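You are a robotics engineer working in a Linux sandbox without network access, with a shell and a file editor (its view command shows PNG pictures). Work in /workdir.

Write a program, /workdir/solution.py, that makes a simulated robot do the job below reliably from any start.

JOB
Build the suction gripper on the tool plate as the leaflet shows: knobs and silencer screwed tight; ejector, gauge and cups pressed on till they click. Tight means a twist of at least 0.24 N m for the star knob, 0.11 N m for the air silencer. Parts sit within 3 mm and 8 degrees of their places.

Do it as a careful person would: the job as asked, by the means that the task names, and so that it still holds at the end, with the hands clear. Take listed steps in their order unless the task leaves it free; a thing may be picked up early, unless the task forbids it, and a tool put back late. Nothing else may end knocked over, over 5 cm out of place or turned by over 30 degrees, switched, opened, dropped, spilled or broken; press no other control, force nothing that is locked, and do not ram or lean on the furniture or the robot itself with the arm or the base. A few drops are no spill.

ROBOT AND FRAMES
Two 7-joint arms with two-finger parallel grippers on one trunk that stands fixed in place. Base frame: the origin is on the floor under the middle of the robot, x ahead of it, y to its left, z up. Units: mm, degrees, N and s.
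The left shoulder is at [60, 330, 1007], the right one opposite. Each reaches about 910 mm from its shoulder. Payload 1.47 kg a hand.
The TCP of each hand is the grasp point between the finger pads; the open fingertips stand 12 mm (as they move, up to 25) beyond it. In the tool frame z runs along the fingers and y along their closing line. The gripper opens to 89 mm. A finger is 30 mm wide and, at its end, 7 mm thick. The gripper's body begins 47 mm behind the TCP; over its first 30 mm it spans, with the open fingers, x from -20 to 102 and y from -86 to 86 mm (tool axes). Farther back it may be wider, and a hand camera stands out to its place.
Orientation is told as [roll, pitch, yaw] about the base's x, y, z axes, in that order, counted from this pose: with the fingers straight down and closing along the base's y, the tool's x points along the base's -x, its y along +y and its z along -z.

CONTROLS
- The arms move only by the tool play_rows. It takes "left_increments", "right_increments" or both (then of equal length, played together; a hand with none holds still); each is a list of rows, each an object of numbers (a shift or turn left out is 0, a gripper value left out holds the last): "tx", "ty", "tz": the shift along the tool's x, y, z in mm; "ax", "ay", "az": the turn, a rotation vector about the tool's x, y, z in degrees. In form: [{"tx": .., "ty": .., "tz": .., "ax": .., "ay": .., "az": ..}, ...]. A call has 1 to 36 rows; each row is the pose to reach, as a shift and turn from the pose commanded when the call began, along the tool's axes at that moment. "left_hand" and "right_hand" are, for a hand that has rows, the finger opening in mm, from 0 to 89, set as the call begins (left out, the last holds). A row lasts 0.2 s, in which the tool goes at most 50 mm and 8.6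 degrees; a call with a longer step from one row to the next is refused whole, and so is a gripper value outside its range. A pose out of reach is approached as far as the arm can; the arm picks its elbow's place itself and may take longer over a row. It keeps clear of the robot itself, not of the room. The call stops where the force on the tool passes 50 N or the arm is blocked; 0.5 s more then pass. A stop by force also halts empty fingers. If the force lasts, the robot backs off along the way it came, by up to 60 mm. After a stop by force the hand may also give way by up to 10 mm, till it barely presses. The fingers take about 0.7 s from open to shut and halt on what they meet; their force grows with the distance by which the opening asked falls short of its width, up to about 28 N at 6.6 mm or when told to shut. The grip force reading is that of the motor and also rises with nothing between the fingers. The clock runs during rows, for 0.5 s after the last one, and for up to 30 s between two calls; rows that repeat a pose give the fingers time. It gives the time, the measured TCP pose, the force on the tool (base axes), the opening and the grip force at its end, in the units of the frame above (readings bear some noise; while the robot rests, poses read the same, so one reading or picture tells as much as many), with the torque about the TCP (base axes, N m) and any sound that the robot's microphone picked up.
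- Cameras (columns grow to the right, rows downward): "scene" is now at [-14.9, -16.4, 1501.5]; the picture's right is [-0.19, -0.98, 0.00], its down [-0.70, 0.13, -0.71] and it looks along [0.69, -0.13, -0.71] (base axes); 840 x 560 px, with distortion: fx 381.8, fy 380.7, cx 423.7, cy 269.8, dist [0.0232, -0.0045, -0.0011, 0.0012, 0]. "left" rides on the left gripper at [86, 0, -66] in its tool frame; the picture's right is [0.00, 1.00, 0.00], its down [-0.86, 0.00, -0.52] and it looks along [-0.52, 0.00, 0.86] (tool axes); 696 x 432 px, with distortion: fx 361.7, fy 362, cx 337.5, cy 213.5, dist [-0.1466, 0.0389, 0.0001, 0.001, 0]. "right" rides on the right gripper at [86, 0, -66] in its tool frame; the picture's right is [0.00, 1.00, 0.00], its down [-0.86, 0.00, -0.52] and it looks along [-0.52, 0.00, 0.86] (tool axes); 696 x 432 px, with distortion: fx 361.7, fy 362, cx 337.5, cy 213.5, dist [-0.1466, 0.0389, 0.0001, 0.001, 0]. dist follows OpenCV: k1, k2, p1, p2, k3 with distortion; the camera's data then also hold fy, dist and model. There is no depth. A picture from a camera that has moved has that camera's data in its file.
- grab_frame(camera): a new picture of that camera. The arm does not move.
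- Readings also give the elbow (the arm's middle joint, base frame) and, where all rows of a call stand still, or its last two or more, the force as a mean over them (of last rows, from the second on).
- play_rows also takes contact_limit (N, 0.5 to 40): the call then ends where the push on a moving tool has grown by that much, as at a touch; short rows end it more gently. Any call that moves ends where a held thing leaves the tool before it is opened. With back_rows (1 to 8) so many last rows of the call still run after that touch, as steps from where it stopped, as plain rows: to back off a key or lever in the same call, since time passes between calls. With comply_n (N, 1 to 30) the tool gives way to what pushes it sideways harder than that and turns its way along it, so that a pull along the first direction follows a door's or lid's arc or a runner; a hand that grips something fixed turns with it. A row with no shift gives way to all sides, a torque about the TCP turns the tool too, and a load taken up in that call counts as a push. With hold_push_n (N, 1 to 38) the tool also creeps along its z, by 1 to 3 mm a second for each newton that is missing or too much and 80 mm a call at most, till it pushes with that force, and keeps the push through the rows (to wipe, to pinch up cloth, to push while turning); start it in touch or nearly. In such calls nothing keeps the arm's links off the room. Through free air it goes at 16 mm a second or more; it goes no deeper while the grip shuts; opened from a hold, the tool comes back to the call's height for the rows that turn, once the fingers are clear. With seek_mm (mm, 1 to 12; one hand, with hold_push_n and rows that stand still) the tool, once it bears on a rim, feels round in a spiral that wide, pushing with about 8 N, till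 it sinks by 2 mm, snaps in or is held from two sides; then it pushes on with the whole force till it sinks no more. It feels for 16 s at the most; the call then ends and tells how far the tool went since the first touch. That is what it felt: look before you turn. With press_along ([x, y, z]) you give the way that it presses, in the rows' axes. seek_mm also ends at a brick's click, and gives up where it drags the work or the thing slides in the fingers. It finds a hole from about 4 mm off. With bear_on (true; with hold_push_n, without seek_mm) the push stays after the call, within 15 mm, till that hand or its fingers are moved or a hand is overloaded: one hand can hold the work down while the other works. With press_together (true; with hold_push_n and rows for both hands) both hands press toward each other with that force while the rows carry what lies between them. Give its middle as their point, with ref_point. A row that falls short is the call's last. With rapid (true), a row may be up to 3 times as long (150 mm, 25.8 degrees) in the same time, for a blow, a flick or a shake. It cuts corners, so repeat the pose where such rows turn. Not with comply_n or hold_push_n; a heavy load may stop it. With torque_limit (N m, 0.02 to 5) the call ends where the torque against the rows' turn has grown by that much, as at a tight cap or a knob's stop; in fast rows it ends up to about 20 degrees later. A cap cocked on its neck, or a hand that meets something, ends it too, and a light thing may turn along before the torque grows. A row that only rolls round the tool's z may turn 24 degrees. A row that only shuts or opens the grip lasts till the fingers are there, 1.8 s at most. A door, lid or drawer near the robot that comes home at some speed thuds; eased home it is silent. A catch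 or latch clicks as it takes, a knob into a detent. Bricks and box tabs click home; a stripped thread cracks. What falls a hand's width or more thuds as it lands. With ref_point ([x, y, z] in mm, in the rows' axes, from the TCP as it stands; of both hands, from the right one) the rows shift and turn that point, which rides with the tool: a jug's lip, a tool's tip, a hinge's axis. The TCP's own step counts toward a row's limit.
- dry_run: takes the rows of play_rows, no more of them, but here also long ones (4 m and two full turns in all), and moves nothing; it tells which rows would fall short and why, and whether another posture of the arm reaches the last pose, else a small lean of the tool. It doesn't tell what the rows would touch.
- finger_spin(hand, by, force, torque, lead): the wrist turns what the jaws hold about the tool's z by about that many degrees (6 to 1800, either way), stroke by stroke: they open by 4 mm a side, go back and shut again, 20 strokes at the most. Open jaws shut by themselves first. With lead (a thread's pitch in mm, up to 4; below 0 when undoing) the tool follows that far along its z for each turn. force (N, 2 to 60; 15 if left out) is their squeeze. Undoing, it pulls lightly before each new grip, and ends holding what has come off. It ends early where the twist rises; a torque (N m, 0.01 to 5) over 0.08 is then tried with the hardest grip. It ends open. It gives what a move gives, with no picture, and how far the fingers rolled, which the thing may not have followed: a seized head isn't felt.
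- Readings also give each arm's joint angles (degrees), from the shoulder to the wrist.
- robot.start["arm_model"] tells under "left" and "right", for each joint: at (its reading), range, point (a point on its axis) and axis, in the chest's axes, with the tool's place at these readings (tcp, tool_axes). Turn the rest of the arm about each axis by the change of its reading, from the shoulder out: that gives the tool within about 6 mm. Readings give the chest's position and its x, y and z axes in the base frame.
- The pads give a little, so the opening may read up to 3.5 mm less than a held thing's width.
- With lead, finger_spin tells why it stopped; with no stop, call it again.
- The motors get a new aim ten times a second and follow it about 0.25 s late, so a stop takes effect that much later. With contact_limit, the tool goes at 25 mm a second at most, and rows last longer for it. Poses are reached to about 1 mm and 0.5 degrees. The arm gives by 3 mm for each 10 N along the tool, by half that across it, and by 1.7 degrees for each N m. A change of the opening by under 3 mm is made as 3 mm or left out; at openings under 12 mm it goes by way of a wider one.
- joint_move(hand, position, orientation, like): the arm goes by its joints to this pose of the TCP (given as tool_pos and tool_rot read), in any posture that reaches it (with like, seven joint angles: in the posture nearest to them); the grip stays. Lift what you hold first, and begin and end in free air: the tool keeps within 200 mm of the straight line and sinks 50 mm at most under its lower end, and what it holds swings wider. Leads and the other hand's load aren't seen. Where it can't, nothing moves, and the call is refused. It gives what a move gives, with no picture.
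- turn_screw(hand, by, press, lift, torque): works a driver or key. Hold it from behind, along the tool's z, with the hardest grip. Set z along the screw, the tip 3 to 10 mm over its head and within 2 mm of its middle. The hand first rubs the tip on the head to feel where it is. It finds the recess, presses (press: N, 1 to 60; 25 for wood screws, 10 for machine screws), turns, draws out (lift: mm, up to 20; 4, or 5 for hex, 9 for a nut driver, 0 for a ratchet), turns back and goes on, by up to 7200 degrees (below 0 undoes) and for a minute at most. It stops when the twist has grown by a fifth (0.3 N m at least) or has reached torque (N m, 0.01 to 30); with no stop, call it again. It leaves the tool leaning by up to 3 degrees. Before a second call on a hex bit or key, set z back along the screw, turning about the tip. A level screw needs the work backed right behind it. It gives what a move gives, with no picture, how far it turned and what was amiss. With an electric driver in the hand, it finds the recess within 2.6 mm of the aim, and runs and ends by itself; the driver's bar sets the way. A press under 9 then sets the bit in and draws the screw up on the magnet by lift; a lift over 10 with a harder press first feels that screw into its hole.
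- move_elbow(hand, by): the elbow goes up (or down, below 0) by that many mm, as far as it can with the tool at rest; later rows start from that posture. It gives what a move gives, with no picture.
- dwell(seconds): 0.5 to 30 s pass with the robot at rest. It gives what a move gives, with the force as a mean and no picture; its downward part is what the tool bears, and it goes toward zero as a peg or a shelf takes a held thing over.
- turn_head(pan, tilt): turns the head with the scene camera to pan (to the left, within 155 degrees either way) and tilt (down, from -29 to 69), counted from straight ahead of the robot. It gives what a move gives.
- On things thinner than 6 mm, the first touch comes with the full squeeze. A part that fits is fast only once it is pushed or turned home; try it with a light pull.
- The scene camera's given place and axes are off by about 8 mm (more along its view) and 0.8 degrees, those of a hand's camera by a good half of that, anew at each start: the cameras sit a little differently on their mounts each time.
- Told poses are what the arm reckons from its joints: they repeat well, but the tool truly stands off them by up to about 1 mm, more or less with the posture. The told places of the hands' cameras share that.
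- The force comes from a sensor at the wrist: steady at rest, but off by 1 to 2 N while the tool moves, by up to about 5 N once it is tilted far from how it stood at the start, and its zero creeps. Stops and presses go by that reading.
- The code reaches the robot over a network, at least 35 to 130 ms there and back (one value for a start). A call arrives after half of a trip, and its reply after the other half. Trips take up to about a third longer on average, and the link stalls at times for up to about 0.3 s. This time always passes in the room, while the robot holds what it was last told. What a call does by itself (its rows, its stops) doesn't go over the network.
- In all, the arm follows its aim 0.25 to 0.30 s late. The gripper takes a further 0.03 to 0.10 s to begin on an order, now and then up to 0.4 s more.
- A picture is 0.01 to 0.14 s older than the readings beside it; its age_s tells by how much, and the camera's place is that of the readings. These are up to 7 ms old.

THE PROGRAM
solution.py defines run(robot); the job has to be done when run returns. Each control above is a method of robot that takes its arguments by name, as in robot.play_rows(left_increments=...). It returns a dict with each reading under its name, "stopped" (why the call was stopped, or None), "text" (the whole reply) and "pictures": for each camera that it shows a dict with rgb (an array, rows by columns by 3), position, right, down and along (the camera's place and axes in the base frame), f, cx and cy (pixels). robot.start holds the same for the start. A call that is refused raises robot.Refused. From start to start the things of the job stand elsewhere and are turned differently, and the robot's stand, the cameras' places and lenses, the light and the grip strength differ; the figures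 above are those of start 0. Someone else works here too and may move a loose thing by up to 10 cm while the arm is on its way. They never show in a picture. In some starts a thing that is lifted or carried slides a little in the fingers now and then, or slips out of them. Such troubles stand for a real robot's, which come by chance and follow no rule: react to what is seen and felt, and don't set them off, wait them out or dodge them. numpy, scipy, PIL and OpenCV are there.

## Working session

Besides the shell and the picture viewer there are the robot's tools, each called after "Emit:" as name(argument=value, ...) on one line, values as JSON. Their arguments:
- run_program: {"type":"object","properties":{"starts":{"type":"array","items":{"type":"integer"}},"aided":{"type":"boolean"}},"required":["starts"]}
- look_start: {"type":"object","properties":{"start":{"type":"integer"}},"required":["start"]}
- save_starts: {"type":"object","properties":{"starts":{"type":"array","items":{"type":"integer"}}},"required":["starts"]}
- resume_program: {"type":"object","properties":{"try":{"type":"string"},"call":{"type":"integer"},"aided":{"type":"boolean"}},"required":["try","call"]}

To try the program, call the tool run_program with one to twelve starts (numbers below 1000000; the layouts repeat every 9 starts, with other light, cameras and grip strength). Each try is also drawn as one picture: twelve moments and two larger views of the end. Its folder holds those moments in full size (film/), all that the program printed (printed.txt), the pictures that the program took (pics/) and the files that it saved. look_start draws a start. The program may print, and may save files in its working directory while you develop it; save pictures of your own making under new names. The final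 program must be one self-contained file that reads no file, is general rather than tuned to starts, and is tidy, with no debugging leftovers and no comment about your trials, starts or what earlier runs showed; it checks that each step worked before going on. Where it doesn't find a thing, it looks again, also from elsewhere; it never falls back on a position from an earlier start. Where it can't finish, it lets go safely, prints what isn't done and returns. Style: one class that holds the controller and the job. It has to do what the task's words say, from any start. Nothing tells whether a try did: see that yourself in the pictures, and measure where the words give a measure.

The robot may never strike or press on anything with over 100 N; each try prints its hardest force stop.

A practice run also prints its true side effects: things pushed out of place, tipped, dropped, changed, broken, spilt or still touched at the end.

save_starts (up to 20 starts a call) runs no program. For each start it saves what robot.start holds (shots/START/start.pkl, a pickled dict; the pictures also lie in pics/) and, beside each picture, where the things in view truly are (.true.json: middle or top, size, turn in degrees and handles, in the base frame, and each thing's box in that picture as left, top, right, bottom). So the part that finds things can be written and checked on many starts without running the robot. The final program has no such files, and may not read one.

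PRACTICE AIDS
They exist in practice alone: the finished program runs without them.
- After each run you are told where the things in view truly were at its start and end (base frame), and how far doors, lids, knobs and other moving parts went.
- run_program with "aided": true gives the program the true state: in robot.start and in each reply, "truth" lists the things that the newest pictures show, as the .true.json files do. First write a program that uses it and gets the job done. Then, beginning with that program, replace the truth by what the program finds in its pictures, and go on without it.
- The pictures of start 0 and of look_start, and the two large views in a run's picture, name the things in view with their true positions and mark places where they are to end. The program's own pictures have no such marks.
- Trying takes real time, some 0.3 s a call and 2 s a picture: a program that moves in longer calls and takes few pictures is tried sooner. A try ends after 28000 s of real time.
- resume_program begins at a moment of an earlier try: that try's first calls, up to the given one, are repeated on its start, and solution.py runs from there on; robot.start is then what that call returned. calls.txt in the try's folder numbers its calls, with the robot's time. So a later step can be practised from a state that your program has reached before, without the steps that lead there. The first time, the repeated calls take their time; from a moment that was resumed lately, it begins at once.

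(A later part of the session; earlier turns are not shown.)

```bash
cd /workdir; cat src/d_plan.py src/e_find.py
```

```text
    # ---------------------------------------------------------------- planning

    @staticmethod
    def stretch(hand, tool):
        """How far the wrist is from the shoulder at a tool pose."""
        axis = tool[1][:, 2]
        back = SHOULDER[hand] - (tool[0] - WRIST_BACK * axis)
        along = back @ axis
        return np.hypot(np.linalg.norm(back - along * axis) - WRIST_OFFSET, along)

    def reaches(self, hand, tool, limit=EASY_REACH):
        return -105 < SIDE[hand] * wrap(heading_of(tool)) < 60 and self.stretch(hand, tool) < limit

    def hand_for(self, point):
        return "left" if point[1] > self.plate[0][1] else "right"

    def within_reach(self, point):
        return (np.linalg.norm((point - SHOULDER[self.hand_for(point)])[:2]) < 885
                and abs(point[1] - self.plate[0][1]) < BENCH_ASIDE)

    @staticmethod
    def awkwardness(hand, point, heading):
        return abs(wrap(heading - bearing(point - SHOULDER[hand]))) / 30

    @staticmethod
    def obstacles(things, near):
        """The points on some things round a place, and one far below it."""
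        points = cloud(things)
        return np.vstack([points[np.linalg.norm(points[:, :2] - near[:2], axis=1) < 260], near - 500 * UP])

    def headroom(self, tool, gap, points):
        """The least height of the TCP at which the hand and its load pass well over some points."""
        points = points[np.linalg.norm(points[:, :2] - tool[0][:2], axis=1) < 280]
        bodies = [(tool, low * (1, 0, 1) - high * (0, 1, 0), high) for low, high in hand_boxes(gap)]
        least = self.bench + 100
        if self.load:
            pose, shape = chain(tool, self.load.grip), SKELETONS[self.load.name]
            bodies.append((shifted(pose, -SAG * UP), shape.min(axis=0), shape.max(axis=0)))
            least = self.bench + MARGIN + SAG + tool[0][2] - bottom_of(self.load.name, pose)
        for (origin, axes), low, high in bodies:
            local, down = (points - origin) @ axes, -axes[2] + 1e-9
            first, second = (low - MARGIN - local) / down, (high + MARGIN - local) / down
            enter, leave = np.minimum(first, second).max(axis=1), np.maximum(first, second).min(axis=1)
            least = max(least, tool[0][2] + leave[enter < leave].max(initial=-np.inf))
        return least

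    @staticmethod
    def clearance(tool, gap, points):
        """The least distance from the hand to some points."""
        local = ((points - tool[0]) @ tool[1]).astype(np.float32)
        x, y, z = local[:, 0], np.abs(local[:, 1]), local[:, 2]
        return min(np.max([low[0] - x, x - high[0], low[1] - y, y - high[1], low[2] - z, z - high[2]], axis=0).min()
                   for low, high in hand_boxes(gap))

    @staticmethod
    def part_clearance(name, pose, points):
        """The least distance from a part to some points."""
        local, size = (points - pose[0]) @ pose[1], SKELETONS[name].max(axis=0)
        aside = (np.linalg.norm(local[:, :2], axis=1) - PARTS[name].width / 2 if PARTS[name].round
                 else (np.abs(local[:, :2]) - size[:2]).max(axis=1))
        return float(np.max([aside, -local[:, 2], local[:, 2] - PARTS[name].height], axis=0).min())

    @staticmethod
    def grip_pose(name, pose, heading, tilt):
        """The tool pose that has a standing part just ahead of the fingers' lowest corner."""
        part = PARTS[name]
        rotation = lean(heading, tilt)
        corner = pose[0] + part.low * UP - turn(heading * UP) @ [2, 0, 0]
        return corner - rotation @ [-15, 0, fingertip(part.width)], rotation

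    @staticmethod
    def hold(name, poses, rotation, stem, width):
        """The tool pose that has most of a stem between the pads and keeps the hand off the ground
        in all poses of the part; None if there is none."""
        tip, points = fingertip(width), placed(poses[0], stem)
        middle = points.mean(axis=0)
        spots = box(range(-22, 23, 2), (0,), tip - np.arange(-10, 24, 1.5))
        inside = (points - middle) @ rotation + spots[:, None]
        depth = np.clip(np.minimum(15 - np.abs(inside[..., 0]), tip - inside[..., 2]), 0, 6).mean(axis=1)
        origins = middle - spots @ rotation.T
        corners = np.vstack([box(*(bounds * (1, 0, 1)).T) for bounds in hand_boxes(width)[[0, 4, 5]]])
        corners = placed(inverse(poses[0]), origins[:, None] + corners @ rotation.T)
        lowest = [placed(pose, corners)[..., 2].min(axis=1) - bottom_of(name, pose) for pose in poses]
        free = np.min(lowest, axis=0) > 1.5
        if not PARTS[name].round and width == FALLS[name].width:
            free &= corners[..., 2].min(axis=1) > FALLS[name].span[0]
        best = np.argmax(free * (depth - 0.01 * np.linalg.norm(spots - (tip - 12) * UP, axis=1)))
        return (origins[best], rotation) if free[best] and depth[best] > 0.9 else None

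    @staticmethod
    def headings(name, pose):
        """The headings at which the fingers close across a part whose axis is plumb."""
        if not PARTS[name].round:
            return wrap(yaw_of(pose) + np.array([0, 180]))
        return wrap(yaw_of(pose) + 90 + np.arange(14) * 180 / 7) if name == "knob" else np.arange(-180, 180, 10)

    def tilts_for(self, hand, name, place):
        """The tilts of a hand with which it can work a part at its place."""
        swings = (-STROKE / 2, STROKE / 2) if name in THREADS else (0,) if PARTS[name].round else ()
        outward = bearing(place[0] - SHOULDER[hand])
        return [tilt for tilt in PARTS[name].tilts
                if all(self.reaches(hand, self.grip_pose(name, shifted(place, 20 * UP), outward + swing, tilt))
                       for swing in swings)]

    def takings(self, hand, name, pose, place):
        """The ways to take a standing part so that it can be put on its place: (cost, tool, width, poses)."""
        tilts = self.tilts_for(hand, name, place)
        for heading in self.headings(name, pose):
            for tilt in tilts:
                there = self.grip_pose(name, place, heading + yaw_of(place) - yaw_of(pose), tilt)
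                if name not in ("ejector", "gauge") or self.reaches(hand, there):
                    yield (abs(tilt - PARTS[name].tilts[0]) / 5, self.grip_pose(name, pose, heading, tilt),
                           PARTS[name].width, [pose])

    def stems(self, name, pose):
        """The ways to close the fingers across a part's axis: (heading, points between the pads, width)."""
        fall = FALLS[name]
        headings = self.headings(name, pose) if plumb(pose) else wrap(yaw_of(pose) + np.array([-90, 90]))
        return [(heading, box((x,), (0,), np.linspace(*fall.span, 7)), fall.width)
                for x in fall.stems for heading in headings]

    def tippings(self, hand, name, pose):
        """The ways to turn a fallen part upright where it is, or from its head to its side."""
        middle, level = PARTS[name].height / 2 * UP, bottom_of(name, pose)
        for heading, stem, width in self.stems(name, pose):
            if not self.reaches(hand, (pose[0], lean(heading, -5)), FULL_REACH):
                continue
            axis = lean(heading, 0)[:, 1]
            needed = np.degrees(np.arctan2(np.cross(pose[1][:, 2], UP) @ axis, pose[1][2, 2]))
            for angle in (needed,) if abs(needed) < 135 and name not in ("bush", "spring") else (90, -90):
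                poses = [resting(name, turn(share * angle * axis) @ pose[1], middle, placed(pose, middle), level)
                         for share in np.linspace(0, 1, 7)]
                for mean in (20, 30, 40):
                    tool = self.hold(name, poses, lean(heading, mean - angle / 2), stem, width)
                    if tool:
                        yield abs(mean - 25) / 5, tool, width, poses

    def liftings(self, hand, name, pose):
        """The ways to take a part in any position, only to put it down elsewhere.

        The fingers may also come askew and turn the part square as they shut.
        """
        part, tilts = PARTS[name], (0, 15, 30) if name == "arm" and standing(pose) else (0, 15, 30, 45, 60)
        across = box((0,), np.linspace(-0.3, 0.3, 7) * part.width, (part.height / 2,))
        if standing(pose) and not part.round:
            grips = [(heading, box((0,), (0,), np.linspace(2, part.height, 7)), part.width)
                     for heading in self.headings(name, pose)]
        else:
            grips = self.stems(name, pose) if part.round else []
        if round(tilt_of(pose)) == 90:
            grips += [(yaw_of(pose) + flip, across, part.height) for flip in (0, 180)]
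        for skew in (0,) if part.round and plumb(pose) else (0, 20, -20, 40, -40):
            square = about(pose, middle_of(name, pose), skew)
            for (heading, stem, width), tilt in product(grips, tilts):
                if self.reaches(hand, (pose[0], lean(heading + skew, tilt)), FULL_REACH + 10):
                    tool = self.hold(name, [square], lean(heading + skew, tilt), stem, width)
                    if tool:
                        yield abs(tilt - 30) / 15 + abs(skew) / 4, tool, min(width + 0.8 * abs(skew), 80), [square]

    def roomiest(self, hand, name, options, points):
        """The best of some ways to take a part among some obstacles; None if the hand reaches none."""
        ranked, best = [], None
        for cost, tool, width, poses in options:
            tools = [chain(pose, chain(inverse(poses[0]), tool)) for pose in poses]
            if all(self.reaches(hand, shifted(each, rise * UP), FULL_REACH) for each in tools for rise in (0, 70)):
                cost += self.awkwardness(hand, tool[0], heading_of(tool))
                cost += max(max(self.stretch(hand, each) for each in tools) - EASY_REACH, 0) / 2
                cost += 10 * sum(apart(tool, old) < 20 and np.linalg.norm(turn_between(old[1], tool[1])) < 18
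                                 for old in self.balked)
                ranked += [(cost, tools, width, poses, UP), (cost + 2, tools, width, poses, -tool[1][:, 2])]
        for cost, tools, width, poses, way in sorted(ranked, key=lambda option: option[0]):
            if best and best.merit >= ROOM - cost:
                break
            shifts = [15 * way, 35 * way, 60 * way, 60 * way + 30 * UP]
            stops = tools[::2] + [shifted(tools[0], shift) for shift in shifts]
            stops += [shifted(tools[-1], rise * UP) for rise in (25, 50) if poses[1:]]
            room = min([self.clearance(stop, width + PLAY, points) for stop in stops]
                       + [self.part_clearance(name, pose, points) + 4
                          for pose in poses[2::2] or [shifted(poses[0], shift) for shift in shifts]])
            merit = min(room, ROOM) + 3 * min(room - 4, 0) - cost
            if best is None or merit > best.merit:
                best = SimpleNamespace(hand=hand, tool=tools[0], width=width, poses=poses, way=way, room=room,
                                       merit=merit)
        return best

    def plan_next(self, name, pose, place, things):
        """The best way to take a standing part for its place, or to tip a fallen one, among some things."""
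        middle = middle_of(name, pose)
        hand = self.hand_for(middle)
        options = self.takings(hand, name, pose, place) if standing(pose) else self.tippings(hand, name, pose)
        plan = self.roomiest(hand, name, options, self.obstacles(things, middle))
        if plan:
            plan.purpose = "take" if standing(pose) else "tip"
        return plan

    def plan_shift(self, thing, place):
        """The best way to take a part that is wanted at a place in order to put it down on a better spot first."""
        middle = middle_of(thing.name, thing.pose)
        hand = self.hand_for(middle)
        plan = self.roomiest(hand, thing.name, self.liftings(hand, thing.name, thing.pose),
                             self.obstacles(self.assembly() + self.stock(but=thing), middle))
        if plan:
            plan.purpose, plan.place, plan.merit = "shift", place, plan.merit - 12
        return plan

    def plan(self, thing, place):
        """What is best done next with a part that is wanted at a place; None if nothing can be."""
        plan = self.plan_next(thing.name, thing.pose, place, self.assembly() + self.stock(but=thing))
        plans = [plan] if plan and plan.room >= 4 else [plan, self.plan_shift(thing, place)]
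        return max((plan for plan in plans if plan and plan.room > -6), key=lambda plan: plan.merit, default=None)

    def plan_clearing(self, thing, plan):
        """The pose on the bare bench to which a part is best shifted; None if there is none."""
        spots = placed(self.plate, SPOTS[self.bare & (SIDE[self.hand] * SPOTS[:, 1] > 0)])
        name, held, middle = thing.name, plan.poses[0], middle_of(thing.name, thing.pose)
        things = self.assembly(STEPS[:3] + self.fitted[3:]) + self.stock(but=thing)
        points, best = cloud(things), SimpleNamespace(merit=-np.inf, pose=None)

        def openness(spot):
            return (min(np.linalg.norm(points[:, :2] - spot[:2], axis=1).min(), 100)
                    - 0.1 * np.linalg.norm((spot - middle)[:2]) - 0.2 * (spot[0] - SHOULDER[self.hand][0]))

        for spot in sorted(spots, key=openness, reverse=True)[:16]:
            near = self.obstacles(things, spot)
            for heading in SIDE[self.hand] * np.array([0, -30, 30, -60, 55, -90]):
                rotation = turn((heading - heading_of(plan.tool)) * UP) @ held[1]
                pose = resting(name, rotation, PARTS[name].height / 2 * UP, spot, self.bench)
                tool = chain(pose, chain(inverse(held), plan.tool))
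                if not self.reaches(self.hand, tool) or self.part_clearance(name, pose, near) < 8 or min(
                        self.clearance(shifted(tool, rise * UP), plan.width + PLAY, near) for rise in (0, 30, 60)) < 5:
                    continue
                following = self.plan_next(name, pose, plan.place, things)
                merit = following.merit if following else -50
                if merit > best.merit:
                    best = SimpleNamespace(merit=merit, pose=pose)
                if merit > ROOM - 4:
                    return pose
        return best.pose

    def plan_place(self, name, grip, place):
        """The pose in which a part that is held with some grip is best put on its place."""
        hand, offset = self.hand, -heading_of(inverse(grip))
        if name in THREADS:
            yaws = [self.first_heading(place) + offset]
        elif name in ("ejector", "gauge", "arm"):
            yaws = [yaw_of(place)] + [yaw_of(place) + 180] * (name == "arm")
        else:
            yaws = np.arange(-180, 180, 10) + offset
        points, options = self.obstacles(self.assembly() + self.stock(), place[0]), []
        for yaw in yaws:
            tool = chain(upright(place[0], yaw), inverse(grip))
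            if self.reaches(hand, tool, EASY_REACH + 6):
                room = min(self.clearance(shifted(tool, rise * UP), PARTS[name].width + PLAY, points)
                           for rise in (0, 20, 40))
                options.append((min(room, ROOM) - self.awkwardness(hand, place[0], yaw - offset), yaw))
        if not options:
            raise Trouble(f"the {name} can't be brought to its place")
        return upright(place[0], max(options)[1])

    def first_heading(self, place):
        """The heading at which the working hand begins a screwing stroke."""
        return bearing(place[0] - SHOULDER[self.hand]) + STROKE / 2

    # ---------------------------------------------------------------- finding

    def find_plate(self):
        """Looks for the tool plate, then views it from several sides to measure it and the camera."""
        side = SIDE[self.hand]
        for x, y in ((650, 110), (650, -40), (520, 110), (650, 260), (760, 160), (520, -40)):
            self.go((np.array([x, y * side, 990.0]), lean(-20 * side, 31)), rest=2)
            view = self.look()
            first = self.spot_plate(view)
            if first is None:
                continue
            sightings = [(view, first)]
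            for offset, heading, tilt in (((-70, 0, 95), 0, 35), ((-10, 20, 115), -80, 45), ((-90, 0, 115), -25, 15),
                                          ((-40, 0, 115), -25, 50), ((-40, 50, 140), -40, 35)):
                pose = first.pose[0] + np.multiply(offset, (1, side, 1)), lean(heading * side, tilt)
                if len(sightings) < 5 and self.reaches(self.hand, pose):
                    self.go(pose, rest=2)
                    view = self.look()
                    fit = self.spot_plate(view)
                    sightings += [(view, fit)] * bool(fit)
            if len(sightings) >= 3 and self.calibrate(sightings) < 1:
                return
        raise Impasse("the tool plate was not found")

    def notice(self, view):
        """Brings the list of loose parts, and the map of the bare bench, up to date with a picture."""
        unclear = []
        for thing in list(self.loose):
            middle = middle_of(thing.name, thing.pose)
            if self.in_frame(view, middle):
                blind = self.blind(view, self.assembly() + self.stock(but=thing), bottom_of(thing.name, thing.pose))
                fit, sight = self.fit_loose(view, thing.name, thing.pose, blind), self.camera(view)[0] - middle
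                if self.convincing(thing.name, fit):
                    thing.pose = fit.pose
                elif fit.seen >= 15 and np.linalg.norm(sight[:2]) < 0.85 * sight[2]:
                    self.forget(thing)
                    unclear += [thing] * int(fit.support > 0.45)
        for level, names in ((self.bench, set(PARTS)), (self.plate[0][2], self.tumbled)):
            found = self.spot(view, sorted(names & set(self.missing())), level, self.assembly() + self.stock())
            self.loose += [Thing(name, pose) for name, pose in found]
        self.loose += [thing for thing in unclear if self.missing()[thing.name]
                       and all(apart(thing.pose, pose) > 30 for name, pose in self.stock() if name == thing.name)]
        shades = [self.paint_at(view, "bright", placed(self.plate, SPOTS + aside)) for aside in rings((25, 0))[::6]]
        self.bare |= np.abs(np.array(shades) - 1).max(axis=0) < 0.12

    def forget(self, thing):
        self.loose.remove(thing)
        self.clue = middle_of(thing.name, thing.pose)

    def doubted(self, thing):
        """Whether a part is seen just where one like it has been tried for in vain."""
        return any(name == thing.name and apart(pose, thing.pose) < 20 and standing(pose) == standing(thing.pose)
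                   for name, pose in self.misses)

    def missing(self):
        """How many parts of each kind are neither put on, nor held, nor seen lying about beyond doubt."""
        known = [thing.name for thing in self.loose if not self.doubted(thing)] + [name for name, _ in self.fitted]
        return Counter(name for name, _ in STEPS) - Counter(known + ([self.load.name] if self.load else []))

    def view_of(self, point, distance):
        """A picture of a point from as straight above as the hand can reach."""
        position, axes = self.mount[self.hand]
        for tilt in (33, 45, 57):
            rotation = lean(bearing(point - SHOULDER[self.hand]), tilt)
            tool = point - rotation @ (position + distance * axes[:, 2]), rotation
            if self.reaches(self.hand, tool):
                break
        self.travel(tool, gap=89, land=False)
        return self.look()

    def survey(self, lookout):
        ahead, outward, up, inward, tilt = lookout
        pose = self.plate[0] + (ahead, outward * SIDE[self.hand], up), lean(-inward * SIDE[self.hand], tilt)
        if self.reaches(self.hand, pose):
            with suppress(OutOfReach):
                self.travel(pose, gap=89, land=False)
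                self.notice(self.look())

    def look_for_missing(self):
        """Looks where a part that is unaccounted for has last been."""
        if self.missing() - self.written_off and self.clue is not None:
            clue = np.r_[self.clue[:2], self.bench]
            self.use(self.hand_for(clue))
            self.notice(self.view_of(clue, 290))

    def take_stock(self):
        """Searches the bench till all parts are accounted for, or there is nowhere left to look from."""
        self.look_for_missing()
        for lookouts in (NEAR_LOOKOUTS, FAR_LOOKOUTS):
            for hand in sorted(SIDE, key=self.hand.__ne__):
                for lookout in lookouts:
                    if not self.missing() - self.written_off:
                        return
                    self.tumbled |= set(self.missing())
                    self.use(hand)
                    self.survey(lookout)
        self.written_off = self.missing()

    def measure(self, view, place):
        """Where a place on the plate truly is, as a picture shows the plate, ejector and arms round it."""
        model = [(placed(chain(inverse(place), pose), points), paint, role) for name, pose in self.assembly()
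                 if name == "plate" or not PARTS[name].round for points, paint, role in MODELS[name]]
        others = [(name, pose) for name, pose in self.assembly()[1:] if PARTS[name].round] + self.stock()
        if self.load:
            others.append((self.load.name, chain(view.tool, self.load.grip)))
        fit = self.fit(view, model, place, (1.5, 1.5, 1, 0, 0, 0.5), self.blind(view, others, self.plate[0][2]), 3)
        trusted = fit.seen >= 40 and fit.support > 0.6 and apart(fit.pose, place) < 1.5
        return at_height(fit.pose, place[0][2]) if trusted else place

    def locate_arm(self):
        """The pose on the plate of the arm put on last: exactly that of a set of pins if it is seated there."""
        view = self.view_of(placed(self.plate, self.fitted[-1][1][0] * (1, 1, 0) - (60, 0, 0)), 270)
        blind = self.blind(view, self.assembly()[1:-1], self.plate[0][2] + EJECTOR_TOP)
        seats = [spot for name, spot in STEPS[len(self.fitted) - 1:] if name == "arm"]
        fit = max((self.fit(view, MODELS["arm"], chain(self.plate, shifted(seat, rise * UP)), (3, 3, 6, 0, 3, 3), blind)
                   for seat in seats for rise in (0, 12, 24)), key=lambda fit: fit.closeness)
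        if fit.support < 0.6:
            self.fitted.pop()
            raise Trouble("the arm is not on its pins")
        pose = chain(inverse(self.plate), fit.pose)
        pose = next((seat for seat in seats if apart(seat, pose) < 3 and pose[0][2] < 4 and tilt_of(pose) < 3), pose)
        self.fitted[-1] = ("arm", pose)
        return pose
```

```bash
cd /workdir; cat src/f_carry.py src/g_join.py src/z_run.py
```

```text
    # ---------------------------------------------------------------- taking and bringing

    def fetch(self, name, place):
        """Finds a part of one kind and picks it up, after standing it up or moving it clear if need be."""
        for _ in range(12):
            if not any(thing.name == name for thing in self.loose):
                self.written_off.pop(name, None)
            self.take_stock()
            plans = {thing: self.plan(thing, place) for thing in self.loose if thing.name == name}
            urgency = 0.06 if name == "arm" else 0.0    # an arm near the plate is hard to get at once the other is on
            thing = max(filter(plans.get, plans), default=None, key=lambda each: (
                not self.doubted(each), plans[each].merit - urgency * apart(each.pose, self.plate)))
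            if thing is None:
                if all(map(self.doubted, plans)):
                    break
                self.misses += [(name, each.pose) for each in plans]
            elif self.handle(thing, plans[thing], lambda: self.plan(thing, place)):
                return
        raise Impasse(f"no {name} was found that could be picked up")

    def make_room(self):
        """Moves away the parts that would be hard to get at once the arms are on."""
        self.take_stock()
        for thing in [thing for thing in self.loose if PARTS[thing.name].round and apart(thing.pose, self.plate) < 220]:
            last = max(index for index, (name, _) in enumerate(STEPS) if name == thing.name)
            *things, (_, place) = self.assembly(STEPS[:last + 1])
            later = self.plan_next(thing.name, thing.pose, place, things)
            if thing in self.loose and not (later and later.room >= 3):
                plan = self.plan_shift(thing, place)
                if plan and plan.room > 0:
                    self.handle(thing, plan, lambda: self.plan_shift(thing, place))
                    self.take_stock()

    def handle(self, thing, plan, replan):
        """Has a close look at a part and carries out the plan for it; tells whether it is now held."""
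        self.use(plan.hand)
        try:
            self.travel(shifted(plan.tool, 60 * plan.way + 25 * UP), gap=89, land=False)
            self.notice(self.look())
            fresh = replan() if thing in self.loose else None
            if fresh is None or fresh.hand != self.hand:
                self.misses += [(thing.name, thing.pose)] * (fresh is None)
                return False
            plan = fresh
            goal = self.plan_clearing(thing, plan) if plan.purpose == "shift" else thing.pose
            held = goal is not None and self.pick_up(thing, plan)
        except OutOfReach:
            held = False
        if not held:
            self.balked.append(plan.tool)
            self.misses += [(thing.name, thing.pose)] * (thing not in self.loose)
            self.tumbled.add(thing.name)
            return False
        if plan.purpose == "tip":
            tool = chain(inverse(plan.poses[0]), self.here)
            self.go(*[shifted(chain(pose, tool), 3 * UP) for pose in plan.poses], rest=0)
            self.put_down(UP)
            return False
        if plan.purpose == "take":
            self.check_load(self.look())
        if plan.way[2] < 1:
            self.go(shifted(self.here, 60 * plan.way))
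        if plan.purpose == "shift":
            self.set_down(goal, UP)
        return plan.purpose == "take"

    def pick_up(self, thing, plan):
        """Approaches a part, looking again on the way, and takes hold of it; tells whether that worked."""
        name, expected = thing.name, thing.pose
        above = shifted(plan.tool, 60 * plan.way)
        grip = chain(inverse(plan.poses[0]), plan.tool)
        self.travel(above, gap=plan.width + PLAY, sequel=[chain(pose, grip) for pose in plan.poses])
        self.settle(shifted(plan.tool, 45 * plan.way))
        self.notice(self.look())
        middle = middle_of(name, expected)
        shift = middle_of(name, thing.pose) - middle
        if thing in self.loose and np.linalg.norm(shift) < 4 and standing(thing.pose) == standing(expected):
            angle = 0 if PARTS[name].round and plumb(expected) else wrap(yaw_of(thing.pose) - yaw_of(expected))
            plan.poses = [shifted(about(pose, middle, angle), shift) for pose in plan.poses]
            self.go(shifted(about(self.here, middle, angle), shift))
            exact = plan.purpose == "take"
            if self.grasp(name, thing.pose if exact else plan.poses[0], plan.width, plan.way, exact):
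                self.forget(thing)
                return True
        self.go(above)
        return False

    def grasp(self, name, pose, width, way, exact):
        """Goes in from 45 mm away and shuts the fingers on a part; backs off if it isn't there."""
        start = self.here
        if not self.feel(-45 * way, limit=6, step=6):
            self.set_gap(0)
            if (width - SQUASH.get(name, 0) - 3.5 if exact else 0.3 * width) < self.gap() < width + 2.5:
                if exact and name == "cup":
                    pose = upright(pose[0], heading_of(self.here))
                grip = chain(inverse(self.tool()), pose)
                grip = (grip[0] * (1, 0, 1), grip[1]) if exact else grip
                self.load = SimpleNamespace(name=name, grip=grip, gap=self.gap(), home=pose, way=way, bias=None)
                return True
            self.set_gap(width + PLAY)
        self.go(start)
        return False

    def check_load(self, view):
        """Measures how the part lies in the fingers; a large one also shows whether it has slid down."""
        load, part = self.load, PARTS[self.load.name]
        if self.gap() < load.gap - 4:
            raise self.slipped()
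        model, pose, blind = MODELS[part.name], chain(view.tool, load.grip), self.blind(view)
        if part.name == "cup":
            model = [(rings((24, 39.5)) * (1, min(1, (self.gap() + 3.6) / 48), 1), "black", "body")]
        swing = 3 if part.name == "knob" else 0 if part.round else 1
        if part.width >= 28:
            fit = max((self.fit(view, model, shifted(pose, -drop * UP), (2, 2, 4, 0, 0, swing), blind, 5)
                       for drop in range(0, min(part.height, 21), 5)), key=lambda fit: fit.closeness)
            sag = (pose[0] - fit.pose[0])[2]
            if load.bias is None:
                load.bias = np.clip(sag, -1.5, 1.5)
            elif fit.support > 0.6 and sag - load.bias > 1.8:
                pose = shifted(fit.pose, load.bias * UP)
        fit = self.fit(view, model, pose, (2, 2, 0, 0, 0, swing), blind, 5)
        load.grip = chain(inverse(view.tool), fit.pose if fit.support > 0.6 else pose)
        if fit.support < 0.25:
            raise Trouble(f"the {part.name} has shifted in the fingers")
        return fit

    def bring(self, place):
        """Carries the held part to just over its place; returns that place as seen from there."""
        part, grip = PARTS[self.load.name], self.load.grip
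        rim = (part.rim - part.seat) * UP
        place = self.plan_place(part.name, grip, place)
        tool = chain(place, inverse(grip))
        stroke = [about(tool, place[0], -STROKE)] if part.name in THREADS else []
        self.travel(shifted(tool, rim + (MARGIN + SAG) * UP), sequel=[tool] + stroke)
        view = self.look()
        self.check_load(view)
        place = self.measure(view, place)
        tool = shifted(chain(place, inverse(self.load.grip)), rim + (4 if part.width >= 28 else 8) * UP)
        if self.feel(tool[0] - self.here[0], limit=6, step=5):
            raise Trouble(f"the {part.name} has slid down in the fingers")
        self.settle(tool)
        return place

    def let_go(self, way=UP):
        """Opens the fingers a little and draws back."""
        self.clue = chain(self.tool(), self.load.grip)[0] if self.load else self.clue
        self.set_gap(min(self.gap() + SQUASH.get(self.load and self.load.name, 0) + PLAY + 1, 89))
        self.load = None
        self.go(shifted(self.here, 50 * way))

    def put_down(self, way, depth=20.0):
        """Lowers the held part till it rests on something, and lets go of it."""
        for reach in (depth, 10) if self.load else ():
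            self.feel(-reach * UP, limit=5)
        self.let_go(way)

    def set_down(self, pose, way):
        tool = chain(pose, inverse(self.load.grip))
        over = shifted(tool, (MARGIN + SAG) * UP)
        self.travel(shifted(over, 60 * (way[2] < 1) * way), sequel=[tool])
        self.go(over)
        self.put_down(way, MARGIN + SAG + 10)

    # ---------------------------------------------------------------- joining

    def rise(self, place, grips):
        """How high the load stands over its place; grips tells its pose in each hand that holds it."""
        return float(np.mean([chain(self.tool(hand), grip)[0][2] for hand, grip in grips.items()]) - place[0][2])

    def lower(self, place, grips):
        """Lowers the load till it touches or is a little past its place; returns how high it then stands."""
        shift = -(self.rise(place, grips) + 3) * UP
        self.play({hand: self.line(self.aim[hand], shifted(self.aim[hand], shift), 3) for hand in grips},
                  contact_limit=6)
        return self.rise(place, grips)

    def engage(self, part, place, grips):
        """Lowers the load, trying again a little aside where it lands on a rim.

        It has found its way when it sinks past the rim, or is guided to the same point from two sides.
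        """
        starts, landings, depth = dict(self.aim), [], part.rim - part.entry
        for offset in SEARCH:
            if landings:
                rise = max(5 + self.tool()[0][2] - starts[self.hand][0][2], 0)
                poses = {hand: shifted(starts[hand], offset + rise * UP) for hand in grips}
                self.play({hand: [at_height(self.aim[hand], pose[0][2]), pose, pose] for hand, pose in poses.items()})
            sunk = part.rim - part.seat - self.lower(place, grips)
            guided = depth < 6 and any(apart(self.tool(), old) < 0.8 for old in landings)
            if guided or sunk > min(2, 0.45 * depth):
                return
            landings.append(self.tool())
        raise Trouble(f"the {part.name} did not find its way in")

    def slide_home(self, part, place, grips):
        """Lowers a loose-fitting load all the way, wiggling it under a light push wherever it catches."""
        rise = self.rise(place, grips)
        for attempt in range(1, 7):
            if rise < 1.8:
                return
            starts, moves = dict(self.aim), []
            for phase in np.linspace(0, 6 * np.pi, 31):
                radius, rock = 0.5 + phase * (0.04 + 0.01 * attempt), 0.4 * (attempt - 1)
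                swing = 0 if part.round else 0.5 + 0.25 * attempt
                rotation = turn([rock * np.sin(2 * phase / 3), rock * np.sin(phase / 3), swing * np.sin(phase / 3)])
                shift = radius * np.cos(phase), radius * np.sin(phase), -5
                moves.append((place[0] - rotation @ place[0] + shift, rotation))
            self.play({hand: [chain(move, start) for move in moves] + [shifted(start, -5 * UP)] * 2
                       for hand, start in starts.items()})
            before, rise = rise, self.rise(place, grips)
            if before - rise < 1.5:
                self.play({hand: [start] * 2 for hand, start in starts.items()})
                if rise < 8:    # it is home, having slid down in the fingers
                    return
            else:
                rise = self.lower(place, grips)
        raise Trouble(f"the {part.name} did not slide home")

    def push(self, force, zero):
        """One step toward pushing straight down with a force, and with none sideways."""
        error = self.force() - zero - force * UP
        self.go(shifted(self.here, np.clip(error * (0.15, 0.15, 0.7), -4, 4)), rest=2)
        return self.force()[2] - zero[2]

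    def press_home(self, part, place, grips, zero):
        """Presses harder and harder till the load clicks; with no click it has to be home and bear a light pull."""
        force = 5.0
        for _ in range(20):
            if self.clicked or force > 30 or self.rise(place, grips) < -6:
                break
            force = self.push(force + 5, zero)
        for _ in range(10):
            if np.linalg.norm(self.force() - zero) < 2.5:
                break
            self.push(0, zero)
        if not (self.rise(place, grips) < 8 if self.clicked else self.rise(place, grips) < 2 and self.feel(10 * UP)):
            raise Trouble(f"the {part.name} did not click home")

    def screw_home(self, part, place):
        """Turns the held part on its stud, stroke by stroke, till it is tight."""
        thread, tilt = THREADS[part.name], self.tilts_for(self.hand, part.name, place)[0]
        place = at_height(chain(self.tool(), self.load.grip), place[0][2])
        axis, start = place[0], self.grip_pose(part.name, place, self.first_heading(place), tilt)

        def arc(pose, first, last, rows=10):
            return [about(pose, axis, angle) for angle in np.linspace(first, last, rows + 1)[1:]]

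        self.go(shifted(self.here, -3 * UP))
        self.play({self.hand: arc(self.here, 0, -STROKE)}, torque_limit=2 * thread.snug)
        self.load, self.clue, slow, firm = None, axis, 0, 0
        for _ in range(thread.strokes + 15):
            self.strokes += 1
            angle = wrap(heading_of(self.here) - heading_of(start))
            back = self.line(self.here, about(start, axis, angle)) + arc(start, angle, 0)
            self.play({self.hand: [self.here] * 2 + back}, part.width + 10)
            zero = self.twist(axis)
            self.set_gap(0)
            if self.gap() < part.width - 4:
                raise Trouble(f"the {part.name} is no longer on its stud")
            if not slow:
                rows = 30 if self.strokes >= thread.strokes - 1 else 10
                if self.play({self.hand: arc(start, 0, -STROKE, rows)}, torque_limit=thread.snug):
                    slow, firm = 2, 0
                continue
            slow -= 1
            for angle in np.arange(thread.step, STROKE, thread.step):
                self.go(about(start, axis, -angle))
                firm += self.twist(axis) - zero >= thread.firm
                if firm >= 4:
                    if self.strokes < 0.7 * thread.strokes:
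                        raise Trouble(f"the {part.name} jammed before it was home")
                    return
        raise Trouble(f"the {part.name} did not come tight")

    def regain(self, part, place):
        """Takes hold of a part that was last known at its place; returns that place, or None if it isn't there."""
        if self.clue is None or np.linalg.norm((self.clue - place[0])[:2]) > 40 or not self.missing()[part.name]:
            return None
        self.use("left" if self.tilts_for("left", part.name, place) and place[0][1] > self.plate[0][1] - 60
                 else "right")
        tilt = self.tilts_for(self.hand, part.name, place)[0]
        grip = chain(inverse(self.grip_pose(part.name, place, 0 if part.round else yaw_of(place), tilt)), place)
        place = self.plan_place(part.name, grip, place)
        pose = shifted(place, (part.entry - part.seat) * UP)
        self.travel(shifted(chain(pose, inverse(grip)), 45 * UP), gap=part.width + PLAY + 4)
        if not self.grasp(part.name, pose, part.width, UP, True):
            return None
        self.load.home = None
        return place

    def put_on(self, name, spot):
        """Fetches a part and fixes it at a spot on the plate."""
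        part, self.sounds = PARTS[name], []
        place = self.regain(part, chain(self.plate, spot))
        zero = self.force()
        if place is None:
            self.fetch(name, chain(self.plate, spot))
            place = self.bring(chain(self.plate, spot))
            zero, self.sounds, self.strokes = self.force(), [], 0
            self.engage(part, place, {self.hand: self.load.grip})
        if name in THREADS:
            self.screw_home(part, place)
            if self.sounds and not self.clicked:    # the twist has sprung the ejector from its frame
                self.press_home(part, place, {self.hand: chain(inverse(self.tool()), place)}, zero)
        elif part.entry > part.seat:
            self.press_home(part, place, {self.hand: self.load.grip}, zero)
        else:
            self.slide_home(part, place, {self.hand: self.load.grip})
        self.fitted.append((name, spot))
        self.let_go()

    def pass_over(self, start, goal):
        """Takes the arm by its rods with both hands, lifts it and sets it on a set of pins."""
        grips = {}
        try:
            for hand, side in SIDE.items():
                self.hand = hand
                arm = chain(self.plate, start)
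                rod = max((chain(arm, upright([x, 0, 30])) for x in (-ROD_X, ROD_X)), key=lambda rod: side * rod[0][1])
                rotation = lean(-25 * side, 30)
                offset = -turn(-25 * side * UP) @ [4, 0, 0] - rotation @ [-15, 0, fingertip(8)]
                self.travel((rod[0] + offset + 55 * UP, rotation), gap=30)
                self.settle((self.measure(self.look(), rod)[0] + offset, rotation))
                grips[hand] = chain(inverse(self.tool()), arm)
            self.play({hand: [self.aim[hand]] * 2 for hand in SIDE}, 0)
            for pose in (at_height(start, 47), at_height(goal, 47), at_height(goal, STUD_TOP + 6)):
                ends = {hand: chain(chain(self.plates[hand], pose), inverse(grips[hand])) for hand in SIDE}
                if min(self.gap(hand) for hand in SIDE) < 4 or self.play(
                        {hand: self.line(self.aim[hand], end, 12) + [end] * 2 for hand, end in ends.items()}):
                    raise Trouble("the arm was not held by both hands")
            self.engage(PARTS["arm"], chain(self.plate, goal), grips)
            self.fitted[-1] = ("arm", goal)
            self.slide_home(PARTS["arm"], chain(self.plate, goal), grips)
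        finally:
            self.play({hand: [self.aim[hand]] * 2 for hand in SIDE}, 30)
            self.play({hand: self.line(self.aim[hand], shifted(self.aim[hand], 90 * UP)) for hand in SIDE})
            self.use("left")

    def put_arm(self, spot):
        """One hand puts an arm on the near pins; both hands take it on to the far ones, or seat it if it hangs."""
        if len(self.fitted) == self.done:
            self.make_room()
            self.put_on("arm", STEPS[2][1])
        for _ in range(3):
            pose = self.locate_arm()
            if pose is spot:
                return
            self.pass_over(pose, spot)
        raise Trouble("the arm is not seated")

    # ---------------------------------------------------------------- the job

    def prepare(self):
        for self.hand in SIDE:
            self.swing_to_rest()
        for hand in ("right", "left"):
            self.use(hand)
            self.find_plate()
            for lookout in NEAR_LOOKOUTS:
                self.survey(lookout)

    def recover(self):
        """Gets the hand free after a step has gone wrong; a part that comes away with it goes back where it was."""
        if self.load and self.load.home and not self.feel(15 * UP, limit=8):
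            try:
                self.set_down(self.load.home, self.load.way)
            except Trouble as trouble:
                print(f"Trouble: {trouble}.")
                self.put_down(UP, self.here[0][2] - self.bench)
        else:
            self.let_go()

    def do_step(self, name, spot):
        for attempt in range(6):
            try:
                if attempt:
                    self.recover()
                if len(self.fitted) == self.done or name == "arm":
                    self.put_arm(spot) if name == "arm" else self.put_on(name, spot)
                return
            except Trouble as trouble:
                print(f"Trouble: {trouble}.")
                self.tumbled.add(name)
        raise Impasse(f"the {name} could not be put on")

    def build(self):
        for name, spot in STEPS[self.done:]:
            self.do_step(name, spot)
            self.done += 1

    def work(self):
        """Does the job, or as much of it as can be done, and leaves both hands clear."""
        try:
            self.prepare()
            self.build()
            print("The suction gripper is built.")
        except (Impasse, Trouble) as trouble:
            left = Counter(name for name, _ in STEPS[self.done:])
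            print(f"Stopped: {trouble}. Not put on:", ", ".join(f"{count} x {name}" for name, count in left.items()))
        try:
            if self.done < len(STEPS):
                self.recover()
            self.park()
        except Trouble as trouble:
            print(f"The hand is not back at rest: {trouble}.")


def run(robot):
    GripperBuilder(robot).work()
```

```bash
cd /workdir; cat dev/mk.sh dev/x_log.py dev/odd.sh dev/t44.py dev/full.py dev/res.sh; ls /tmp/finds_* 
```

```text
cd /workdir; cat src/[a-z]_*.py > /tmp/s.py; python3 dev/lint.py /tmp/s.py
if [ "$1" = clean ]; then cp /tmp/s.py solution.py; else cat src/[a-y]_*.py dev/x_log.py dev/$1.py > solution.py; fi

import pickle,os,time,traceback,builtins,copy,sys
def print(*a,**k):
    builtins.print(*a,**k)
    with open('log.txt','a') as f: builtins.print(*a,file=f)
np.set_printoptions(precision=1,suppress=True,linewidth=200)
class Thing(SimpleNamespace):
    def __init__(s,name=None,pose=None): s.name=name; s.pose=pose
    __eq__=object.__eq__; __hash__=object.__hash__
class Proxy:
    def __init__(s,r): s.r=r; s.n=0; s.start=r.start; s.Refused=r.Refused; s.last={}; s.hist=[]
    def __getattr__(s,k):
        f=getattr(s.r,k)
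        def g(**kw):
            s.n+=1; r=f(**kw)
            if k!='dry_run': s.last=r
            if k!='grab_frame': s.hist.append((s.n,k,kw,{a:b for a,b in r.items() if a not in('pictures','truth')}))
            return r
        return g
def fp(p): return '(%.1f %.1f %.1f y%.0f t%.0f)'%(*p[0],yaw_of(p),tilt_of(p))
class X(GripperBuilder):
    shots=[]; VERB=1; CP={}
    def __init__(self,robot,resume=None):
        if resume: robot.start.setdefault('arm_model',{})
        super().__init__(Proxy(robot)); self.t0=time.time()
        if resume:
            d=pickle.load(open('/workdir/runs/'+resume[0]+'/cp.pkl','rb'))[resume[1]]; d=pickle.loads(d); self.robot.n=d.pop('n'); self.__dict__.update(d); self.t0=time.time()
            self.loose=[Thing(*t) for t in self.loose]
            self.fitted=[next((s for s in STEPS if s[0]==n and np.allclose(s[1][0],p[0])),(n,p)) for n,p in self.fitted]
    def log(self,*a):
        line=' '.join(str(x) for x in ('%4d %5.0f'%(self.robot.n,self.state['t']),)+a)
        with open('log.txt','a') as f: f.write(line+'\n')
    def cp(self,tag):
        d={k:v for k,v in self.__dict__.items() if k not in('robot',)}; d['n']=self.robot.n; d['loose']=self.stock()
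        d['state']={k:v for k,v in self.state.items() if k!='pictures'}
        self.CP[self.robot.n]=pickle.dumps(d); self.log('== cp',tag,'real %.0f cpu %.0f'%(time.time()-self.t0,time.process_time()))
    def truth(self,name=None):
        T=self.robot.last.get('truth') or []
        if isinstance(T,dict): T=T.get('things',T)
        return [t for t in T if name is None or name in t['name']]
    def look(self):
        v=super().look(); shot=self.robot.last['pictures'][self.hand]
        rec={k:x for k,x in shot.items() if k!='rgb'}
        rec.update(jpg=cv2.imencode('.jpg',shot['rgb'][:,:,::-1],[1,95,cv2.IMWRITE_JPEG_SAMPLING_FACTOR,cv2.IMWRITE_JPEG_SAMPLING_FACTOR_444])[1],cam=self.hand,tool=v.tool,gap=v.gap,mount=dict(self.mount),n=self.robot.n,plates=dict(self.plates),load=copy.deepcopy(self.load),fitted=list(self.fitted),loose=self.stock(),tumbled=set(self.tumbled),truth=self.truth(),by=sys._getframe(1).f_code.co_name)
        v.idx=len(self.shots); self.shots.append(rec); return v
    def save(self):
        pickle.dump(self.shots,open('shots.pkl','wb')); pickle.dump(self.CP,open('cp.pkl','wb')); pickle.dump(self.robot.hist,open('hist.pkl','wb'))
    def play(self,paths,gap=None,**o):
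        try: r=super().play(paths,gap,**o)
        finally:
            extra=[x[:160] for x in self.state['text'].split('\n') if not x.startswith(('t:','left_','right_','chest','head','left joints','right joints')) and 'as much as was asked' not in x and 'torque grew' not in x and x.strip() and 'truth' not in x[:8] and 'stops so far' not in x]
            if extra: self.log('   !',extra,self.tool()[0],'by',sys._getframe(2).f_code.co_name,sys._getframe(3).f_code.co_name)
        return r
    def easiest_route(self,goal,gap,sequel):
        t=time.process_time(); self.nst=0; n=self.robot.n; r=super().easiest_route(goal,gap,sequel)
        self.pred=([None]+list(self.postures(r[1]+self.through(r[1][-1],[g for g in sequel[:1] if g is goal]))))[-1] if r[1] else None
        if self.nst>1 or r[0]>2 or self.robot.n>n+1: self.log('   route: tried',self.nst,'dry',self.robot.n-n,'strain %.1f'%r[0],'%.1fs'%(time.process_time()-t),np.round(self.state[self.hand+'_joint angles']).astype(int),'->',None if self.pred is None else self.pred.round().astype(int),'L'*bool(self.load))
        return r
    def strain(self,*a): self.nst+=1; return super().strain(*a)
    def travel(self,*a,**k):
        super().travel(*a,**k); q=np.array(self.state[self.hand+'_joint angles'])
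        if self.pred is not None and np.abs(q-self.pred).max()>30: self.log('   MISPREDICTED',self.pred.round().astype(int),q.round().astype(int))
    def swing_to_rest(self):
        a=np.round(self.state[self.hand+'_joint angles']).astype(int); p=self.here[0]
        try: return super().swing_to_rest()
        finally: self.log('   SWING',self.hand,a,np.round(self.state[self.hand+'_joint angles']).astype(int),p,self.tool()[0],self.state['stopped'],'by',sys._getframe(3).f_code.co_name)
    def feel(self,shift,limit=4.0,step=3.0):
        a=self.here; r=super().feel(shift,limit,step)
        if r: self.log('     felt after %.1f of %.1f'%(np.linalg.norm(self.tool()[0]-a[0]),np.linalg.norm(shift)),'F',self.force())
        return r
    def lower(self,place,grips):
        r=super().lower(place,grips)
        self.log('     lower',*[chain(self.tool(h),g)[0]-place[0] for h,g in grips.items()],'F',self.force(),'gap',self.gap()); return r
    def slide_home(self,part,place,grips):
        n=self.robot.n
        try: return super().slide_home(part,place,grips)
        finally:
            if self.robot.n>n: self.log('     SLID calls',self.robot.n-n,'rise %.1f'%self.rise(place,grips))
    def calibrate(self,s):
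        r=super().calibrate(s); self.log('cal',self.hand,len(s),'%.2f'%r,fp(self.plate)); return r
    def notice(self,view):
        old={id(t):(t,t.pose) for t in self.loose}; t0=time.process_time(); r=super().notice(view); new={id(t):t for t in self.loose}
        f=lambda s,t,p:'%s%s%s%s'%(s,t.name,middle_of(t.name,p).round().astype(int)[:2+int(p[0][2]>780)],'' if standing(p) else 't%.0f'%tilt_of(p))
        ch=[f('+',t,t.pose) for k,t in new.items() if k not in old]+[f('-',t,p) for k,(t,p) in old.items() if k not in new]
        dt=time.process_time()-t0
        if ch or dt>3: self.log('  notice #%d %.1fs'%(view.idx,dt),*ch,'missing',dict(self.missing()) if self.done or len(self.plates)>1 else '')
        return r
    def pick_up(self,thing,plan):
        self.log('  pick' if plan.purpose=='take' else '  '+plan.purpose.upper(),thing.name,fp(thing.pose),plan.hand,'hd %.0f tilt %.0f room %.1f'%(wrap(heading_of(plan.tool)),np.degrees(np.arctan2(plan.tool[1][2,0],-plan.tool[1][2,2])),plan.room),'slant'*int(plan.way[2]<.99),'#%d'%(len(self.shots)-1))
        r=super().pick_up(thing,plan)
        if not r: self.log('  PICK FAILED',self.state['stopped'],self.gap())
        return r
    def grasp(self,*a):
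        r=super().grasp(*a)
        if not r or not a[-1]: self.log('   grasp',r,'gap',self.gap())
        return r
    def set_down(self,pose,way):
        self.log('   set down',fp(pose)); return super().set_down(pose,way)
    def check_load(self,view):
        L=self.load; g=chain(view.tool,L.grip); r=super().check_load(view); q=chain(view.tool,L.grip)
        T=[t for t in self.truth(L.name) if np.linalg.norm(np.array(t['centre'][:2])-q[0][:2])<25]
        tr=''.join(' true %s tilt %s'%(np.array(t['centre'])-q[0]-UP*(37.5 if L.name=='arm' else PARTS[L.name].height/2),t['tilt']) for t in T)
        self.log('   load #%d'%view.idx,q[0]-g[0],'bias %.1f sup %.2f/%d gap %.1f'%(L.bias or 0,r.support,r.seen,self.gap()),tr); return r
    def measure(self,view,place):
        r=super().measure(view,place); self.log('   measure #%d'%view.idx,r[0]-place[0],'%.1f'%wrap(yaw_of(r)-yaw_of(place)),'FAILED'*(r is place),'hd %.0f'%wrap(heading_of(view.tool))); return r
    def locate_arm(self):
        r=super().locate_arm(); self.log('   arm at',fp(r),'#%d'%(len(self.shots)-1),self.lf); return r
    def fit(self,view,model,guess,*a,**k):
        r=super().fit(view,model,guess,*a,**k)
        if sys._getframe(2).f_code.co_name=='locate_arm' or sys._getframe(1).f_code.co_name=='locate_arm':
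            if getattr(self,'lfi',None)!=view.idx or r.closeness>self.lfc: self.lfi=view.idx; self.lfc=r.closeness; self.lf=fp(chain(inverse(self.plate),r.pose))+' %.2f'%r.support
        return r
    def press_home(self,part,place,grips,zero):
        self.fs=[]; self.pg=(place,grips)
        try: return super().press_home(part,place,grips,zero)
        finally: self.log('   press',' '.join(self.fs),'rise %.1f'%self.rise(place,grips))
    def push(self,force,zero):
        r=super().push(force,zero)
        if force: self.fs.append('%.0f/%.1f'%(r,self.rise(*self.pg)))
        return r
    def twist(self,p):
        r=super().twist(p); self.tw.append('%.2f'%r); return r
    def screw_home(self,part,place):
        self.tw=[]
        try: return super().screw_home(part,place)
        finally: self.log('   screw',self.strokes,' '.join(self.tw[-10:]))
    def regain(self,part,place):
        n=self.robot.n; r=super().regain(part,place)
        if self.robot.n>n: self.log('   REGAIN',r is not None)
        return r
    def do_step(self,name,spot):
        self.cp(self.done); self.log('STEP',self.done,name,spot[0]); return super().do_step(name,spot)
# unusual lines in the logs of a run
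for d in /workdir/runs/$1_start*; do echo "--- $d"; grep -vE "== cp|STEP| measure #[0-9]+ \[[^F]*$| load #| cal |heard: snap|  pick | lower | press | screw |arm at \(-?70.0 0.0 0.0|SLID calls [24] " $d/log.txt | awk '$2>60 || $1!~/^[0-9]/ || /SWING|!/' | cut -c1-${2:-210}; done
from off import *
R=[r for f in sorted(glob.glob('/tmp/finds_0*.pkl')) for r in pickle.load(open(f,'rb'))]
cache={}; k=0
for r in R:
    if cache.get('run')!=r['run']: cache={'run':r['run'],'S':shots(r['run'])}
    if cache.get('i')!=r['i']: cache['i']=r['i']; cache['jv']=at(cache['S'][r['i']])
    j,v=cache['jv']; blind=np.unpackbits(r['blind'])[:432*696].reshape(432,696)>0
    m=middle_of(r['name'],r['pose']); ok=j.stands_out(v,r['name'],r['pose'],blind) and j.within_reach(m)
    if r['d']<14 and not ok: print('lost',r['run'],r['i'],r['name'],m.round())
    if r['da']>=30 and r['d']>14:
        k+=1
        if ok: print('kept',r['run'],r['i'],r['name'],m[:2].round(),round(tilt_of(r['pose'])),'%.2f'%r['sup'])
print(k)
def run(robot):
    j=X(robot)
    try:
        j.work(); j.log('END real %.0f cpu %.0f'%(time.time()-j.t0,time.process_time()))
    except Exception: print(traceback.format_exc())
    finally: j.save()
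# usage: res.sh RUN call  -> builds a solution that resumes there
cd /workdir
cat > dev/resume.py <<F
def run(robot):
    j=X(robot,('$1',$2)); j.prepare=lambda:None
    try:
        j.work(); j.log('END real %.0f'%(time.time()-j.t0))
    except Exception: print(traceback.format_exc())
    finally: j.save()
F
sed -i 's/; j.prepare=lambda:None/; X.prepare=lambda s:None/' dev/resume.py
sh dev/mk.sh resume; grep -E "^ *$2 .*== cp" runs/$1/log.txt
/tmp/finds_029_start10.pkl
/tmp/finds_029_start12.pkl
/tmp/finds_029_start13.pkl
/tmp/finds_029_start15.pkl
/tmp/finds_029_start9.pkl
/tmp/finds_030_start18.pkl
/tmp/finds_030_start19.pkl
/tmp/finds_030_start20.pkl
/tmp/finds_030_start21.pkl
/tmp/finds_030_start22.pkl
/tmp/finds_030_start23.pkl
/tmp/finds_030_start24.pkl
/tmp/finds_030_start25.pkl
/tmp/finds_030_start26.pkl
/tmp/finds_030_start27.pkl
/tmp/finds_030_start28.pkl
```

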